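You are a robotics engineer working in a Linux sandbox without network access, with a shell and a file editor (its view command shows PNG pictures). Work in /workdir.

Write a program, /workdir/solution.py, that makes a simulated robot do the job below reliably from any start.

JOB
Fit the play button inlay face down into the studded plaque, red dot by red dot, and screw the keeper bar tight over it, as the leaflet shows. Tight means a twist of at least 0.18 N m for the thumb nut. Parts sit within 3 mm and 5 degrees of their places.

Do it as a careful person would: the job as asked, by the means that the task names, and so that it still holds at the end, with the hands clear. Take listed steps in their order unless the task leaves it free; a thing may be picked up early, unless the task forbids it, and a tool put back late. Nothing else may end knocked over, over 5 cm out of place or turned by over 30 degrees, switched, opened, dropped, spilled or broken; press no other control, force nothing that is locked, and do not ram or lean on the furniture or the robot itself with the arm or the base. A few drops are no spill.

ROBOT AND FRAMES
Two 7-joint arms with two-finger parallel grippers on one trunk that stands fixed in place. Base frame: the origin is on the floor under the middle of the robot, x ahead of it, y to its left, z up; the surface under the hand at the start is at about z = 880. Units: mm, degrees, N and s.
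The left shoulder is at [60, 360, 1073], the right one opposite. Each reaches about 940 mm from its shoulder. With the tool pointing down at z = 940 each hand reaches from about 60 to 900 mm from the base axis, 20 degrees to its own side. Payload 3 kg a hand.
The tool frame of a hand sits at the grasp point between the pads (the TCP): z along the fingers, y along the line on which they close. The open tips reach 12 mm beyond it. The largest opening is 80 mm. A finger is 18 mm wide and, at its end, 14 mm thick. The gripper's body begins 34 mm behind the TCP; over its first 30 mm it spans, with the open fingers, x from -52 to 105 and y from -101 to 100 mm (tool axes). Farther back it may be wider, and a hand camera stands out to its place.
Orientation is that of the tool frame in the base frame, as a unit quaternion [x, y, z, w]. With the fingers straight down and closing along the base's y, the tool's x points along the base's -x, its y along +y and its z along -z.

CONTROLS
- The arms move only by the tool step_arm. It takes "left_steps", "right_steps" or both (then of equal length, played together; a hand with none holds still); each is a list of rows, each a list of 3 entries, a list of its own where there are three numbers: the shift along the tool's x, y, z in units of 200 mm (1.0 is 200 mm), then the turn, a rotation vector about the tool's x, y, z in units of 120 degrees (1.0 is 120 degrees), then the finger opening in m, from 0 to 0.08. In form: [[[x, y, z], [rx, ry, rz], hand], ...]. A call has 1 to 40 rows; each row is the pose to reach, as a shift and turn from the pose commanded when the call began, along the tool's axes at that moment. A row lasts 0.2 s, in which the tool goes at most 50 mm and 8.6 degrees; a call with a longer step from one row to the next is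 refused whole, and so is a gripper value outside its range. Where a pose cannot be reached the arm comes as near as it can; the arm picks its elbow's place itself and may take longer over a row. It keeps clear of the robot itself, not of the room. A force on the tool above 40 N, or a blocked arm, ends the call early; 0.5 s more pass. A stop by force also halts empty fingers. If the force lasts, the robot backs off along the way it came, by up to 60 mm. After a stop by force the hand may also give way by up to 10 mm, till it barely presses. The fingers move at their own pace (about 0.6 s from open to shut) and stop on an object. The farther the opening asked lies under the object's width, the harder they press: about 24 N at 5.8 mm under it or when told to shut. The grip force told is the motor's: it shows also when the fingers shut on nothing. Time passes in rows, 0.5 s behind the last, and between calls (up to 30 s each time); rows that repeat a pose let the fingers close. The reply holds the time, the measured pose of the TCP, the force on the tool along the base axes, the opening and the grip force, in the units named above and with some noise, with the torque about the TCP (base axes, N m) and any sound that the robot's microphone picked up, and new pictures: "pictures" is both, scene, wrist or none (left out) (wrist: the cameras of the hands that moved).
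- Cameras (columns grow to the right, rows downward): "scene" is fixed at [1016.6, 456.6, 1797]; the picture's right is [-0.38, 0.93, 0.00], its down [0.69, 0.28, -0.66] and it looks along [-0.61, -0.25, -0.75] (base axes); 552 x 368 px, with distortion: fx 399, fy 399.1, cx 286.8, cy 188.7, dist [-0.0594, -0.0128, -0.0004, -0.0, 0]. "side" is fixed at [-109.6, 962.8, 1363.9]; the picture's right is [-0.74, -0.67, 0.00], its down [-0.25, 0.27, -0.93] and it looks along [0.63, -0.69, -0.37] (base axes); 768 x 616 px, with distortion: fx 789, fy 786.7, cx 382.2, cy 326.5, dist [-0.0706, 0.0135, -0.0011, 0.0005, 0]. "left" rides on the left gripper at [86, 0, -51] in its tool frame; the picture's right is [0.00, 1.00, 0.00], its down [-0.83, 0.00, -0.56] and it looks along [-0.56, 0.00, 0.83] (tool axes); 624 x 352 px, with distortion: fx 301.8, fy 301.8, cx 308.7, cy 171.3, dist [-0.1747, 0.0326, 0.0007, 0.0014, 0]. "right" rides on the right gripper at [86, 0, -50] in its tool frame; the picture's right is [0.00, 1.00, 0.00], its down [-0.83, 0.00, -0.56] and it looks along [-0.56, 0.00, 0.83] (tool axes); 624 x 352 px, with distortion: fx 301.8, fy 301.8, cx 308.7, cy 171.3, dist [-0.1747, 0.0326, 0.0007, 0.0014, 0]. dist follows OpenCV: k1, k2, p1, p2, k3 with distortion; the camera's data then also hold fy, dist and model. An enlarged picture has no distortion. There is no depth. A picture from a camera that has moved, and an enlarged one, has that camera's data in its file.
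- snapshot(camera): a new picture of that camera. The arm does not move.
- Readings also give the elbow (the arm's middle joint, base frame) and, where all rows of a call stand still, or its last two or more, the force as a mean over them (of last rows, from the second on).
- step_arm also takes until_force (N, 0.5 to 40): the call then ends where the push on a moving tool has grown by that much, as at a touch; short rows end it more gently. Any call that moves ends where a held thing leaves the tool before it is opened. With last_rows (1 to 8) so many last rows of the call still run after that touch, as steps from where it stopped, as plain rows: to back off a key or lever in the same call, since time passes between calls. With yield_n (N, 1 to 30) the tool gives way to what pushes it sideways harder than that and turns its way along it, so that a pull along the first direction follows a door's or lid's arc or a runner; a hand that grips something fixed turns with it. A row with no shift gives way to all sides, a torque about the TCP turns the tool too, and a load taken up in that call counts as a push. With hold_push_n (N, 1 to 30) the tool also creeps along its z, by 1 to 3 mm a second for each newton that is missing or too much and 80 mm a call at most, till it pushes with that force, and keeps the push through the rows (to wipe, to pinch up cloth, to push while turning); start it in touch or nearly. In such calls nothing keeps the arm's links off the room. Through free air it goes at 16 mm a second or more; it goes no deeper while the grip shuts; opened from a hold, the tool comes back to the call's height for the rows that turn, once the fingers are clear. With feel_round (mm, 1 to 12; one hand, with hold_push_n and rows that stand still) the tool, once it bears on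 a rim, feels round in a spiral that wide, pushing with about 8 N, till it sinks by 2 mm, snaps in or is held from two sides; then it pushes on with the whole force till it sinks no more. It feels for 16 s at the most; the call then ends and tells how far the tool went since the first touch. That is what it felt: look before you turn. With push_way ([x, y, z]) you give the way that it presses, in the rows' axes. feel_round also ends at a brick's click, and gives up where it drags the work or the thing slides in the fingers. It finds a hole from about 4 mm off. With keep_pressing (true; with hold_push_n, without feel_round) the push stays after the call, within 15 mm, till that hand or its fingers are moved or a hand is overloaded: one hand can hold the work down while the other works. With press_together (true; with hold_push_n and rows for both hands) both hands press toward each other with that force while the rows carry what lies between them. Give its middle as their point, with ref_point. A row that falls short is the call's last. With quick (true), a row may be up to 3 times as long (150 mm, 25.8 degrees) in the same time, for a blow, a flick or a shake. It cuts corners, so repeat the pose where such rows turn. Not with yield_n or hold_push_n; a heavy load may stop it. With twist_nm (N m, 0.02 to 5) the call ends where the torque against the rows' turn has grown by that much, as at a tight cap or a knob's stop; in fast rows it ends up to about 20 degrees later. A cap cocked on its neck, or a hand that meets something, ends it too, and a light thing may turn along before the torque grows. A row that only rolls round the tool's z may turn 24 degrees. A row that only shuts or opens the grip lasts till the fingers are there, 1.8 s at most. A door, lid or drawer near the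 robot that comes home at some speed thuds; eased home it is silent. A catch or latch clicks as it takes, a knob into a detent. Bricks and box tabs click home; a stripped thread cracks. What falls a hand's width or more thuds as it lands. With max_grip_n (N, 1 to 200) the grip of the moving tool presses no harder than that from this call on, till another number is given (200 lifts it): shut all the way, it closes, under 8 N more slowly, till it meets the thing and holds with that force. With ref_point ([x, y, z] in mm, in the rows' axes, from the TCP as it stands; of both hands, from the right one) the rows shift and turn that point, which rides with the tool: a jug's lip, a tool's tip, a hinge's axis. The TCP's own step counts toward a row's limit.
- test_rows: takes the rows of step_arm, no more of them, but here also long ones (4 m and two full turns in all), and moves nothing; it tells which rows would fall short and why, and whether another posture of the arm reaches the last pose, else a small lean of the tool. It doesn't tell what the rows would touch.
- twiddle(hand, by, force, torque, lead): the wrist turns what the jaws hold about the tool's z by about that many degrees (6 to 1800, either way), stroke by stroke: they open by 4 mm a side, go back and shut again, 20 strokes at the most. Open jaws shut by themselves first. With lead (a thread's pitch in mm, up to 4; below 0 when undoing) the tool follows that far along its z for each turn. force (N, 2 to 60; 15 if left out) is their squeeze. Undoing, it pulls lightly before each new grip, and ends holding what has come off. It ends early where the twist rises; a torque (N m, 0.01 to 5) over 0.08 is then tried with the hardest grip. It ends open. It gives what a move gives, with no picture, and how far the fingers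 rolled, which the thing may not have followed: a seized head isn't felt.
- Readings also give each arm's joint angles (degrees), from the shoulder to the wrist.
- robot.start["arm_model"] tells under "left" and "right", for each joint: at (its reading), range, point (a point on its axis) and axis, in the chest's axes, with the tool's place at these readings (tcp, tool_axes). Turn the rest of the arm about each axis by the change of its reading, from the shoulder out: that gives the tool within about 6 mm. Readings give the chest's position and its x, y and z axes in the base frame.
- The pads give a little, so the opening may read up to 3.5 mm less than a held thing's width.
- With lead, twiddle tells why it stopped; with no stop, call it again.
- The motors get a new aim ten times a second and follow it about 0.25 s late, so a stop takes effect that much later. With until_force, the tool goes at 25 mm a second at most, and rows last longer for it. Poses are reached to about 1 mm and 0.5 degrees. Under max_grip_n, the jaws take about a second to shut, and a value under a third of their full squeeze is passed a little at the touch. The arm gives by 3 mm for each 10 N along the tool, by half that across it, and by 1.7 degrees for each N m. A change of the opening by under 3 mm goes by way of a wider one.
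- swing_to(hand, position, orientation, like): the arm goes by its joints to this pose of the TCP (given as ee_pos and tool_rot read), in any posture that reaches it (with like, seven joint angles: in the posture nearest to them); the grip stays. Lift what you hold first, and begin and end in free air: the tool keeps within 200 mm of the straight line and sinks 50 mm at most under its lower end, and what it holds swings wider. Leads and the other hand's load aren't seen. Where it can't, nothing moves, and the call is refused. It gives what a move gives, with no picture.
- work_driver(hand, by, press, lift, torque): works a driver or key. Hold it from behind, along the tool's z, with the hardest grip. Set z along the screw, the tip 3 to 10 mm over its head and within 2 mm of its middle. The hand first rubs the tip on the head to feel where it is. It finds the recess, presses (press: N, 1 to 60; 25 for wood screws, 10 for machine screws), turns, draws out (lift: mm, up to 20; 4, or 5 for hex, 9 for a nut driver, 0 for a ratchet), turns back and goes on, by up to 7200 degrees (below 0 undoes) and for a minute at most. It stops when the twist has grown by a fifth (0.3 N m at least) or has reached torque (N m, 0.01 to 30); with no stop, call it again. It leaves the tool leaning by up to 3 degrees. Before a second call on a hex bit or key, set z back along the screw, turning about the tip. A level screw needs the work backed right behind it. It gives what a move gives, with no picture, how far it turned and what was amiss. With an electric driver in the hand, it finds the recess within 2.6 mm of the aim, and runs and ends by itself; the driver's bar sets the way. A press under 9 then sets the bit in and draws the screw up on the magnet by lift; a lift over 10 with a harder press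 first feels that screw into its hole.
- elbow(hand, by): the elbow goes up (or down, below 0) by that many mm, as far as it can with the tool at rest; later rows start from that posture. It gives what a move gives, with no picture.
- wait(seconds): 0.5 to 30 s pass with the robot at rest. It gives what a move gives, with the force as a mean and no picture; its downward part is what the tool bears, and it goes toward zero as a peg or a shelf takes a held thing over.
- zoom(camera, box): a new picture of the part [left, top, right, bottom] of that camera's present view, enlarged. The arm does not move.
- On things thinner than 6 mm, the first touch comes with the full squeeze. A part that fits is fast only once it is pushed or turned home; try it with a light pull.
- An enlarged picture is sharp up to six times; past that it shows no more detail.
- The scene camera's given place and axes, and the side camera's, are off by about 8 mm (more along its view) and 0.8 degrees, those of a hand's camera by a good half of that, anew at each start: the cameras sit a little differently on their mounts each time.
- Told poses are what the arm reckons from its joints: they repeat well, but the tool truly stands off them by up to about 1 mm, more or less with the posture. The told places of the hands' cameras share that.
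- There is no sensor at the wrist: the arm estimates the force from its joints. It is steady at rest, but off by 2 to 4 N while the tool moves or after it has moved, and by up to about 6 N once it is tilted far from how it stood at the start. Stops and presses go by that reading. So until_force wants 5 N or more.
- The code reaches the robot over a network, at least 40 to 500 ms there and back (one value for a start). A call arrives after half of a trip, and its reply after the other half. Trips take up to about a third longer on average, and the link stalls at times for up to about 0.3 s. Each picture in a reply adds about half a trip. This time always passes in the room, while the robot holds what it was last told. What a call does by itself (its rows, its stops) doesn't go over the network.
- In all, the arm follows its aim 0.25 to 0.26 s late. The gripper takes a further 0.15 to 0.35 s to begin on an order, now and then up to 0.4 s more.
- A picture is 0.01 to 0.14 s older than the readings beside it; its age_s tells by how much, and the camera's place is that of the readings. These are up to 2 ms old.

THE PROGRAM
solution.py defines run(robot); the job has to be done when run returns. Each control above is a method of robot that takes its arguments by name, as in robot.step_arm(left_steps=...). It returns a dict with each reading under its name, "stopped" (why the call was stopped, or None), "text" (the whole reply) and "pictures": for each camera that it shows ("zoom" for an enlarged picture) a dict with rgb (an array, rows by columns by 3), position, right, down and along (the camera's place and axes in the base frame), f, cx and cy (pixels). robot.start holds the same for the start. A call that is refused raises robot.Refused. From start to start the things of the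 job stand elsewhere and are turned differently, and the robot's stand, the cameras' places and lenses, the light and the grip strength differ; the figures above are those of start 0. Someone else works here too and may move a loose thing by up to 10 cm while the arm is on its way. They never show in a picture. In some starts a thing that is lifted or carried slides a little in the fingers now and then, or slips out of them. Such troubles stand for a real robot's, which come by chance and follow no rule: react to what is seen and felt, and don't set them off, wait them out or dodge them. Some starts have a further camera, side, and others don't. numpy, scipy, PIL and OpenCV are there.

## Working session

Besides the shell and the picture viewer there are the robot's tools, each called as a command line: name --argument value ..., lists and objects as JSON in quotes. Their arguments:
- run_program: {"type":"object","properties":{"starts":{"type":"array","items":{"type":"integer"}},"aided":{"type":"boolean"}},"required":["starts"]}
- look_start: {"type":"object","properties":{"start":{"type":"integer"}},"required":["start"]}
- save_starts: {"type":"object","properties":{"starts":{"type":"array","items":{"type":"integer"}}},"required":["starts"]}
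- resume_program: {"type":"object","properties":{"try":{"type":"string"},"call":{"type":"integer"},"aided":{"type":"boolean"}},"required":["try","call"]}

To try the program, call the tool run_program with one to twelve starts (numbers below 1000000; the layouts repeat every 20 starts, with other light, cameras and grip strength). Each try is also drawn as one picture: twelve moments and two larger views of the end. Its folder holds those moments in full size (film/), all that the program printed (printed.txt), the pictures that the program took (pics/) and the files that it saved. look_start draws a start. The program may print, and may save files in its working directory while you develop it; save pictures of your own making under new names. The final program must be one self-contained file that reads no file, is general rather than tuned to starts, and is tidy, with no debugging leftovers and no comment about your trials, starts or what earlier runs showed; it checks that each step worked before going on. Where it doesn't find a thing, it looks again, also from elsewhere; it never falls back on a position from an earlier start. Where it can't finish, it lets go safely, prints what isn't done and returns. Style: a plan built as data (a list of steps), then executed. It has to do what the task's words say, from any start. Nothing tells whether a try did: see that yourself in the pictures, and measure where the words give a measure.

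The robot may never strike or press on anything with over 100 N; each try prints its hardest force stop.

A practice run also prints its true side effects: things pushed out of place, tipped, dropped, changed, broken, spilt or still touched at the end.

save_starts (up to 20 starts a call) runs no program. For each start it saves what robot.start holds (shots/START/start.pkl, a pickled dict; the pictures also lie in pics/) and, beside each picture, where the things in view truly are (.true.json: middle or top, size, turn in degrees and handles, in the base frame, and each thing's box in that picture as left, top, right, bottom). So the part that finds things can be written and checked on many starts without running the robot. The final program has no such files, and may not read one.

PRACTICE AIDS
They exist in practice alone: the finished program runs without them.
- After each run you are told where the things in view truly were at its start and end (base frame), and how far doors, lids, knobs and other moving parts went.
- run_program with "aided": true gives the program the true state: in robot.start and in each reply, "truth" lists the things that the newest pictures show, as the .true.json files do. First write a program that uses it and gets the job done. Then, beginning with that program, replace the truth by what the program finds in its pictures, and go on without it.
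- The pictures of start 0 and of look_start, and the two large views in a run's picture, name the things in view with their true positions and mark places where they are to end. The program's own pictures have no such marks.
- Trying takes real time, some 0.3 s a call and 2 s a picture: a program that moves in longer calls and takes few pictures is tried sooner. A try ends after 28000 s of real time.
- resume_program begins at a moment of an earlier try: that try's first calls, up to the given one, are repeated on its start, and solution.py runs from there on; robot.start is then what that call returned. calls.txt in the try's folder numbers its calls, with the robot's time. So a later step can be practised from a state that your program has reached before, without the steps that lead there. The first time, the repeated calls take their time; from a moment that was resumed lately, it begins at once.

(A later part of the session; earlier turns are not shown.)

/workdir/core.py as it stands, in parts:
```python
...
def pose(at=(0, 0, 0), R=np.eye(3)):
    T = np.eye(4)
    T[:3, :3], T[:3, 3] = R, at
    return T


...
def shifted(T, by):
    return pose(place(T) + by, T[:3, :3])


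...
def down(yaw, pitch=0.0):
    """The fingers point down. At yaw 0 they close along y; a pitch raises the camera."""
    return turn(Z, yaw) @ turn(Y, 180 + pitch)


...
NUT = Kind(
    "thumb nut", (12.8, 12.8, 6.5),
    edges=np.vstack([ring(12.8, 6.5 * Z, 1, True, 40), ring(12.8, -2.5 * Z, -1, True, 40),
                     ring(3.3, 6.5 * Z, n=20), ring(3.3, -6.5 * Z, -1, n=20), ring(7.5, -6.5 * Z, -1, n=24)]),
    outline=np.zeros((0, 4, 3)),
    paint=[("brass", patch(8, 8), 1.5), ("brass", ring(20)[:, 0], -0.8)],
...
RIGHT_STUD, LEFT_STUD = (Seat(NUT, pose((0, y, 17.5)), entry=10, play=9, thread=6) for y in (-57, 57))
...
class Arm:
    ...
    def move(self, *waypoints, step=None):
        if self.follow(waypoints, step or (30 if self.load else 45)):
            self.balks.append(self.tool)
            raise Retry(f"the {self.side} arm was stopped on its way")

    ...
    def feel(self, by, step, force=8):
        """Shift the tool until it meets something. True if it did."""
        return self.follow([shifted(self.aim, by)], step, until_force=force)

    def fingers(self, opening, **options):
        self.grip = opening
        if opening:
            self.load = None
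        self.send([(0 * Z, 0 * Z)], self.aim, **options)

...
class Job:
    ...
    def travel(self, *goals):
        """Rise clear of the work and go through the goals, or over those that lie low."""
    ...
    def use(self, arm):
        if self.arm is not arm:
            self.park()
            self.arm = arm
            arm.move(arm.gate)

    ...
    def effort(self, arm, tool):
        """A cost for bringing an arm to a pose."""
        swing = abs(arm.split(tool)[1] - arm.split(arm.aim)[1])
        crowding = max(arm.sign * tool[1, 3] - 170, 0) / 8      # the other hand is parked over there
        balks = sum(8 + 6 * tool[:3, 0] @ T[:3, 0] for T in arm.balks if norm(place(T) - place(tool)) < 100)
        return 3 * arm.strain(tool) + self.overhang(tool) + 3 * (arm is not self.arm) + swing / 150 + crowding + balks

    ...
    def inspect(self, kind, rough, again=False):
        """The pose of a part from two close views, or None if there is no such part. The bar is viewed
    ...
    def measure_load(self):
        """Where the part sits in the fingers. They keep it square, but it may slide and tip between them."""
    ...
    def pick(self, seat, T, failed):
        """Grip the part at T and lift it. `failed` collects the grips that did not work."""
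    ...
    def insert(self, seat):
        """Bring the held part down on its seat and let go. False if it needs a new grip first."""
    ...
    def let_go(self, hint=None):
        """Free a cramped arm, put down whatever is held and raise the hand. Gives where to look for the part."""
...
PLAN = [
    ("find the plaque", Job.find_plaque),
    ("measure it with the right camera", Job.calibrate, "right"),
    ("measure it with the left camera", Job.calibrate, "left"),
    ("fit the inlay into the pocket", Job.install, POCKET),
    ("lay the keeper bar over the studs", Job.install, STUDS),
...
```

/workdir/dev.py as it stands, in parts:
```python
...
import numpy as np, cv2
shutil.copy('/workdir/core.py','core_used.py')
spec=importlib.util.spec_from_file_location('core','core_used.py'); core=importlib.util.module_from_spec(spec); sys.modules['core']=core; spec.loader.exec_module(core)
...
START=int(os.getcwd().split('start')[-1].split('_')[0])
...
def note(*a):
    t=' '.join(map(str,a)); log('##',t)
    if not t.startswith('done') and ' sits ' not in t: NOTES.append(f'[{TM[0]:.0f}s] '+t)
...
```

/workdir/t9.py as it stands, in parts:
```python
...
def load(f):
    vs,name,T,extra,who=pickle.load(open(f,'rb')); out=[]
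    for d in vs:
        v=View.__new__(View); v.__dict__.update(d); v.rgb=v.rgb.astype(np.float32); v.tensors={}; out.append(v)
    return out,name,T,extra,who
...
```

```bash
cd /workdir; cat > probe3.py <<'E'
import sys,json; sys.path.insert(0,'/workdir')
import dev, numpy as np
from dev import core, START
from core import *
STAGE=json.load(open('/workdir/stage.json'))
def stage(job,side,src,dst):
    arm=job.arms[side]; effort=core.Job.effort
    core.Job.effort=lambda s,a,t: effort(s,a,t)+1000*(a is not arm)
    try:
        for _ in range(4):
            try:
                T=job.inspect(NUT,pose(src))
                if T is None:
                    nuts=[t['centre'] for t in dev.LAST['truth'] or [] if t['name']=='thumb nut']
                    src=min(nuts,key=lambda c:norm(np.subtract(c,src))) if nuts else src; continue
                job.pick(RIGHT_STUD,T,[]); job.measure_load()
                tool=pose(np.add(dst,(0,0,9.5)),down(-90*(1 if side=='left' else -1)))
                job.travel(tool); arm.move(shifted(tool,10*Z),step=12); arm.feel(-20*Z,2,force=6); arm.fingers(40); job.travel(arm.aim)
                dev.note('STAGED',dst); break
            except Retry as t: dev.note('staging',t); job.let_go()
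    finally: core.Job.effort=effort
    job.use(job.arms['right'])
core.PLAN[:]=core.PLAN[:5]+[('stage',stage,*s) for s in STAGE[str(START)]]+[core.PLAN[5],core.PLAN[7]]
run=dev.run
E
echo '{"249":[["left",[428,185,901],[452,282,901]]],
 "255":[["left",[595,174,901],[530,265,901]]],
 "244":[["left",[625,125,901],[635,225,901]]]}' > stage.json; echo "import sys; sys.path.insert(0,'/workdir')
from probe3 import run" > solution.py
```

```text
(no output)
```

run_program --starts '[249,255,244]' --aided true

```text
start 249: the program ran to its end; ended at 322 s after 185 calls; force stops 0; side effects: none; picture: runs/039_start249/film.png
truly, at the start (base frame, mm): play button inlay middle [505.0, 245.0, 908.0], turned -90.0 degrees; keeper bar middle [505.0, -65.0, 899.0], turned 0.0 degrees; thumb nut middle [496.0, -200.0, 892.0], turned 22.0 degrees; thumb nut middle [428.0, 185.0, 901.0], turned -60.0 degrees; studded plaque middle [505.0, 70.0, 918.0], turned -90.0 degrees; mixing cup middle [675.0, 165.0, 908.0], turned -90.0 degrees; button kit board middle [505.0, 70.0, 892.0], turned -90.0 degrees; painted plaque middle [639.0, -423.0, 936.0], turned -90.0 degrees; paint pyramid middle [576.0, -380.0, 903.0], turned -91.0 degrees; resin mould middle [690.0, 325.0, 888.0], turned -90.0 degrees; paint pyramid middle [698.0, -370.0, 903.0], turned -52.0 degrees; glue gun switch middle [843.0, 215.0, 1001.0], slid to 0.0 (shut 0.0, open 8.0); lid middle [850.0, 335.0, 1008.0], turned -80.0 degrees; play button leaflet middle [497.0, 610.0, 1013.0], turned -89.0 degrees; hot glue gun middle [824.0, 215.0, 949.0], turned 180.0 degrees; glue gun trigger middle [829.0, 215.0, 935.0], slid to -0.0 (shut 0.0, open 10.0)
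truly, at the end (base frame, mm): play button inlay middle [531.0, 71.0, 910.0], turned -90.0 degrees; keeper bar middle [531.0, 71.0, 920.0], turned -90.0 degrees; thumb nut middle [531.0, 127.0, 937.0], turned 38.0 degrees; thumb nut middle [530.0, 13.0, 937.0], turned -105.0 degrees; painted plaque middle [639.0, -423.0, 936.0], turned -90.0 degrees; play button leaflet middle [497.0, 610.0, 1013.0], turned -89.0 degrees; paint pyramid middle [576.0, -380.0, 903.0], turned -91.0 degrees; paint pyramid middle [593.0, -485.0, 903.0], turned -79.0 degrees; paint pyramid middle [698.0, -370.0, 903.0], turned -52.0 degrees; paint pyramid middle [717.0, -484.0, 903.0], turned -82.0 degrees; resin mould middle [690.0, 325.0, 888.0], turned -90.0 degrees; lid middle [685.0, 635.0, 936.0], turned -90.0 degrees; lid middle [850.0, 335.0, 1008.0], turned -80.0 degrees
truly, parts that move: glue gun switch slides from 0 (shut) to 8 (open) mm: 0 at the start, 0 to 0 on the way, 0 at the end; glue gun trigger slides from 0 (shut) to 10 (open) mm: -0 at the start, -0 to -0 on the way, -0 at the end
[185s] STAGED [452, 282, 901]
twists [] t 321.9 cpu 36

start 255: the program ran to its end; ended at 343 s after 195 calls; force stops 0; side effects: none; picture: runs/039_start255/film.png
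truly, at the start (base frame, mm): play button inlay middle [605.0, 245.0, 908.0], turned -90.0 degrees; keeper bar middle [553.0, -119.0, 899.0], turned -115.0 degrees; thumb nut middle [595.0, 174.0, 901.0], turned 96.0 degrees; thumb nut middle [660.0, -43.0, 901.0], turned 157.0 degrees; studded plaque middle [605.0, 70.0, 918.0], turned -90.0 degrees; button kit board middle [605.0, 70.0, 892.0], turned -90.0 degrees; mixing cup middle [775.0, 165.0, 908.0], turned -90.0 degrees; resin mould middle [790.0, 325.0, 888.0], turned -90.0 degrees; paint pyramid middle [676.0, -380.0, 903.0], turned -91.0 degrees; painted plaque middle [739.0, -423.0, 936.0], turned -90.0 degrees; glue gun switch middle [943.0, 215.0, 1001.0], slid to 0.0 (shut 0.0, open 8.0); play button leaflet middle [609.0, 607.0, 1013.0], turned -91.0 degrees; paint pyramid middle [798.0, -370.0, 903.0], turned -52.0 degrees; lid middle [950.0, 335.0, 1008.0], turned -80.0 degrees; glue gun trigger middle [929.0, 215.0, 935.0], slid to -0.0 (shut 0.0, open 10.0); hot glue gun middle [924.0, 215.0, 949.0], turned 180.0 degrees
truly, at the end (base frame, mm): play button inlay middle [630.0, 69.0, 910.0], turned -90.0 degrees; keeper bar middle [631.0, 70.0, 920.0], turned -90.0 degrees; thumb nut middle [631.0, 126.0, 937.0], turned -56.0 degrees; thumb nut middle [630.0, 12.0, 937.0], turned 162.0 degrees; play button leaflet middle [609.0, 607.0, 1013.0], turned -91.0 degrees; paint pyramid middle [676.0, -380.0, 903.0], turned -91.0 degrees; painted plaque middle [739.0, -423.0, 936.0], turned -90.0 degrees; paint pyramid middle [693.0, -485.0, 903.0], turned -79.0 degrees
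truly, parts that move: glue gun switch slides from 0 (shut) to 8 (open) mm: 0 at the start, 0 to 0 on the way, 0 at the end; glue gun trigger slides from 0 (shut) to 10 (open) mm: -0 at the start, -0 to -0 on the way, -0 at the end
[182s] STAGED [530, 265, 901]; [263s] nut!
twists [] t 342.9 cpu 36

start 244: the program ran to its end; ended at 365 s after 194 calls; force stops 0; side effects: none; picture: runs/039_start244/film.png
truly, at the start (base frame, mm): play button inlay middle [555.0, 195.0, 908.0], turned -90.0 degrees; keeper bar middle [639.0, -191.0, 899.0], turned -117.0 degrees; thumb nut middle [435.0, -130.0, 890.0], turned -30.0 degrees; thumb nut middle [625.0, 125.0, 901.0], turned 58.0 degrees; resin mould middle [740.0, 275.0, 888.0], turned -90.0 degrees; lid middle [900.0, 285.0, 1008.0], turned -80.0 degrees; mixing cup middle [725.0, 115.0, 908.0], turned -90.0 degrees; glue gun switch middle [893.0, 165.0, 1001.0], slid to 0.0 (shut 0.0, open 8.0); play button leaflet middle [541.0, 552.0, 1013.0], turned -92.0 degrees; resin bottle middle [900.0, 285.0, 946.0], turned -80.0 degrees; hot glue gun middle [874.0, 165.0, 949.0], turned 180.0 degrees; glue gun trigger middle [879.0, 165.0, 935.0], slid to -0.0 (shut 0.0, open 10.0); studded plaque middle [555.0, 20.0, 918.0], turned -90.0 degrees; lid middle [735.0, 585.0, 936.0], turned -90.0 degrees; button kit board middle [555.0, 20.0, 892.0], turned -90.0 degrees; glitter jar middle [735.0, 585.0, 909.0], turned -90.0 degrees
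truly, at the end (base frame, mm): play button inlay middle [580.0, 21.0, 910.0], turned -90.0 degrees; keeper bar middle [580.0, 20.0, 920.0], turned -90.0 degrees; thumb nut middle [580.0, 78.0, 937.0], turned 71.0 degrees; thumb nut middle [580.0, -36.0, 937.0], turned -16.0 degrees; play button leaflet middle [541.0, 552.0, 1013.0], turned -92.0 degrees; painted plaque middle [689.0, -473.0, 936.0], turned -90.0 degrees; paint pyramid middle [626.0, -430.0, 903.0], turned -91.0 degrees; paint pyramid middle [643.0, -535.0, 903.0], turned -79.0 degrees; paint pyramid middle [747.0, -420.0, 903.0], turned -52.0 degrees; lid middle [735.0, 585.0, 936.0], turned -90.0 degrees
truly, parts that move: glue gun switch slides from 0 (shut) to 8 (open) mm: 0 at the start, 0 to 0 on the way, 0 at the end; glue gun trigger slides from 0 (shut) to 10 (open) mm: -0 at the start, -0 to -0 on the way, -0 at the end
[203s] STAGED [635, 225, 901]
twists [] t 365.0 cpu 36
```

```bash
cd /workdir; python3 -m pyflakes core.py 2>&1 | head; awk 'length>120' core.py | head; diff good_029.py core.py; cp core.py solution.py; cp core.py cand_040.py
```

```text
python3.13: No module named pyflakes
200c200
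< POCKET = Seat(INLAY, pose(-4 * Z, turn(Z, 90)), entry=10, play=5)
---
> POCKET = Seat(INLAY, pose(-4 * Z, turn(Z, 90)), entry=10, play=4.5)
448a449
> GIVE = 0.3                  # mm that the arm yields along the tool for each newton
467a469
>         self.balks = []         # the poses at which it has fallen short or been stopped
527a530
>             self.balks.append(goal)
552a556
>             self.balks.append(self.tool)
571a576,581
>     def release(self, opening):
>         """Open the fingers and draw them out slowly. They may swing wider for a moment, and pressed
>         against the walls of the pocket's notches they would take the plaque up with them."""
>         self.fingers(opening)
>         self.move(shifted(self.aim, 9 * Z), step=0.75)
> 
625a636
>         self.perched = None     # the plaque's pose, if it has caught on a fence
641a653,655
>     def hover(self, seat):
>         self.travel(pose(place(self.plaque @ seat.pose), down(self.arm.split(self.arm.aim)[1])))
> 
683c697,699
<         return 3 * arm.strain(tool) + self.overhang(tool) + 3 * (arm is not self.arm) + swing / 150
---
>         crowding = max(arm.sign * tool[1, 3] - 170, 0) / 8      # the other hand is parked over there
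>         balks = sum(8 + 6 * tool[:3, 0] @ T[:3, 0] for T in arm.balks if norm(place(T) - place(tool)) < 100)
>         return 3 * arm.strain(tool) + self.overhang(tool) + 3 * (arm is not self.arm) + swing / 150 + crowding + balks
731,733c747,749
<         view = self.look(self.plaque, PLAQUE.half)
<         fit = refine([view], PLAQUE_OUTSIDE if self.seated else PLAQUE.edges, self.plaque, (4, 3, 2, 1.5, 1, 1),
<                      self.plaque, (1.5, 1.5, 0.5, 0.02, 0.02, 1))
---
>         T, views = self.plaque, [self.look(self.plaque, PLAQUE.half)]
>         fit = refine(views, PLAQUE_OUTSIDE if self.seated else PLAQUE.edges, T, (4, 3, 2, 1.5, 1, 1), T,
>                      (1.5, 1.5, 0.5, 0.02, 0.02, 1))
734a751,753
>             free = refine(views, PLAQUE_OUTSIDE, T, (10, 10, 8, 8, 6, 6, 4, 4, 3, 2, 1.5, 1), T, (6, 6, 6, 3, 3, 3))
>             if free.quality > fit.quality + 0.15 and ((free.pose - T) @ SLAB[0])[2, 3] > 3:
>                 self.perched = free.pose
859,860c878
<         arm = self.arm
<         self.travel(pose(place(self.plaque @ seat.pose), down(arm.split(arm.aim)[1])))
---
>         self.hover(seat)
980a999,1024
>     def slide(self, kind, point, yaw, way, press=8):
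>         """Press the shut finger tips on a thing, over this point inside it, and draw it along."""
>         tools = [pose(point + TIP * Z, down(yaw + spin)) for spin in (90, -90)]
>         arm, tool = min(product(self.arms.values(), tools), key=lambda option: self.effort(*option))
>         self.use(arm)
>         arm.grip = 0
>         self.travel(tool)
>         if not arm.feel(place(tool) - place(arm.aim), 3, force=6):
>             raise Retry(f"the {kind.name} is not felt where it was")
>         pressed = shifted(arm.aim, -GIVE * press * Z)
>         arm.move(pressed, shifted(pressed, 1.4 * way), step=2.5)        # the tips outrun the thing
>         self.travel(arm.aim)
> 
>     def reseat(self):
>         """Slide the plaque back down between its fences, by the corner that has the farthest to go."""
>         points = np.array(list(product((-95, 45), (-52, 52), [-8])))
>         for _ in range(4):
>             T, self.perched = self.perched, None
>             if T is not None:
>                 ways = (carry(self.plaque, points) - carry(T, points) + 40 * T[:3, 2]) * (1, 1, 0)
>                 corner = norm(ways, axis=1).argmax()
>                 self.slide(PLAQUE, carry(T, points[corner]), heading(T[:3, 0]), ways[corner], press=15)
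>                 self.hover(POCKET)
>                 with suppress(Retry):
>                     self.measure_plaque()
> 
982c1026
<         """Slide a part into the open, under the shut finger tips. Gives the pose that it should come to lie in."""
---
>         """Slide a part into the open. Gives the pose that it should come to lie in."""
995,1004c1039
<         tools = [pose(place(T) + TIP * Z, down(heading(T[:3, 0]) + yaw)) for yaw in (90, -90)]
<         arm, tool = min(product(self.arms.values(), tools), key=lambda option: self.effort(*option))
<         self.use(arm)
<         arm.grip = 0
<         self.travel(tool)
<         if not arm.feel(place(tool) - place(arm.aim), 3, force=6):
<             raise Retry(f"the {kind.name} is not felt where it was")
<         pressed = shifted(arm.aim, -2.5 * Z)        # the arm's give makes about 8 N of that
<         arm.move(pressed, shifted(pressed, 1.4 * way), step=2.5)        # the tips outrun the part
<         self.travel(arm.aim)
---
>         self.slide(kind, place(T), heading(T[:3, 0]), way)
1102c1137
<                 arm.fingers(2 * kind.half[1] + seat.play)
---
>                 arm.release(2 * kind.half[1] + seat.play)
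1153c1188
<                 return self.set_down()
---
>                 hint = self.set_down()
1156c1191
<                 arm.fingers(min(arm.opening + 10, 80))
---
>                 arm.release(min(arm.opening + 5, 80))
1157a1193,1195
>             if self.perched is not None:
>                 hint = None
>                 self.reseat()
```

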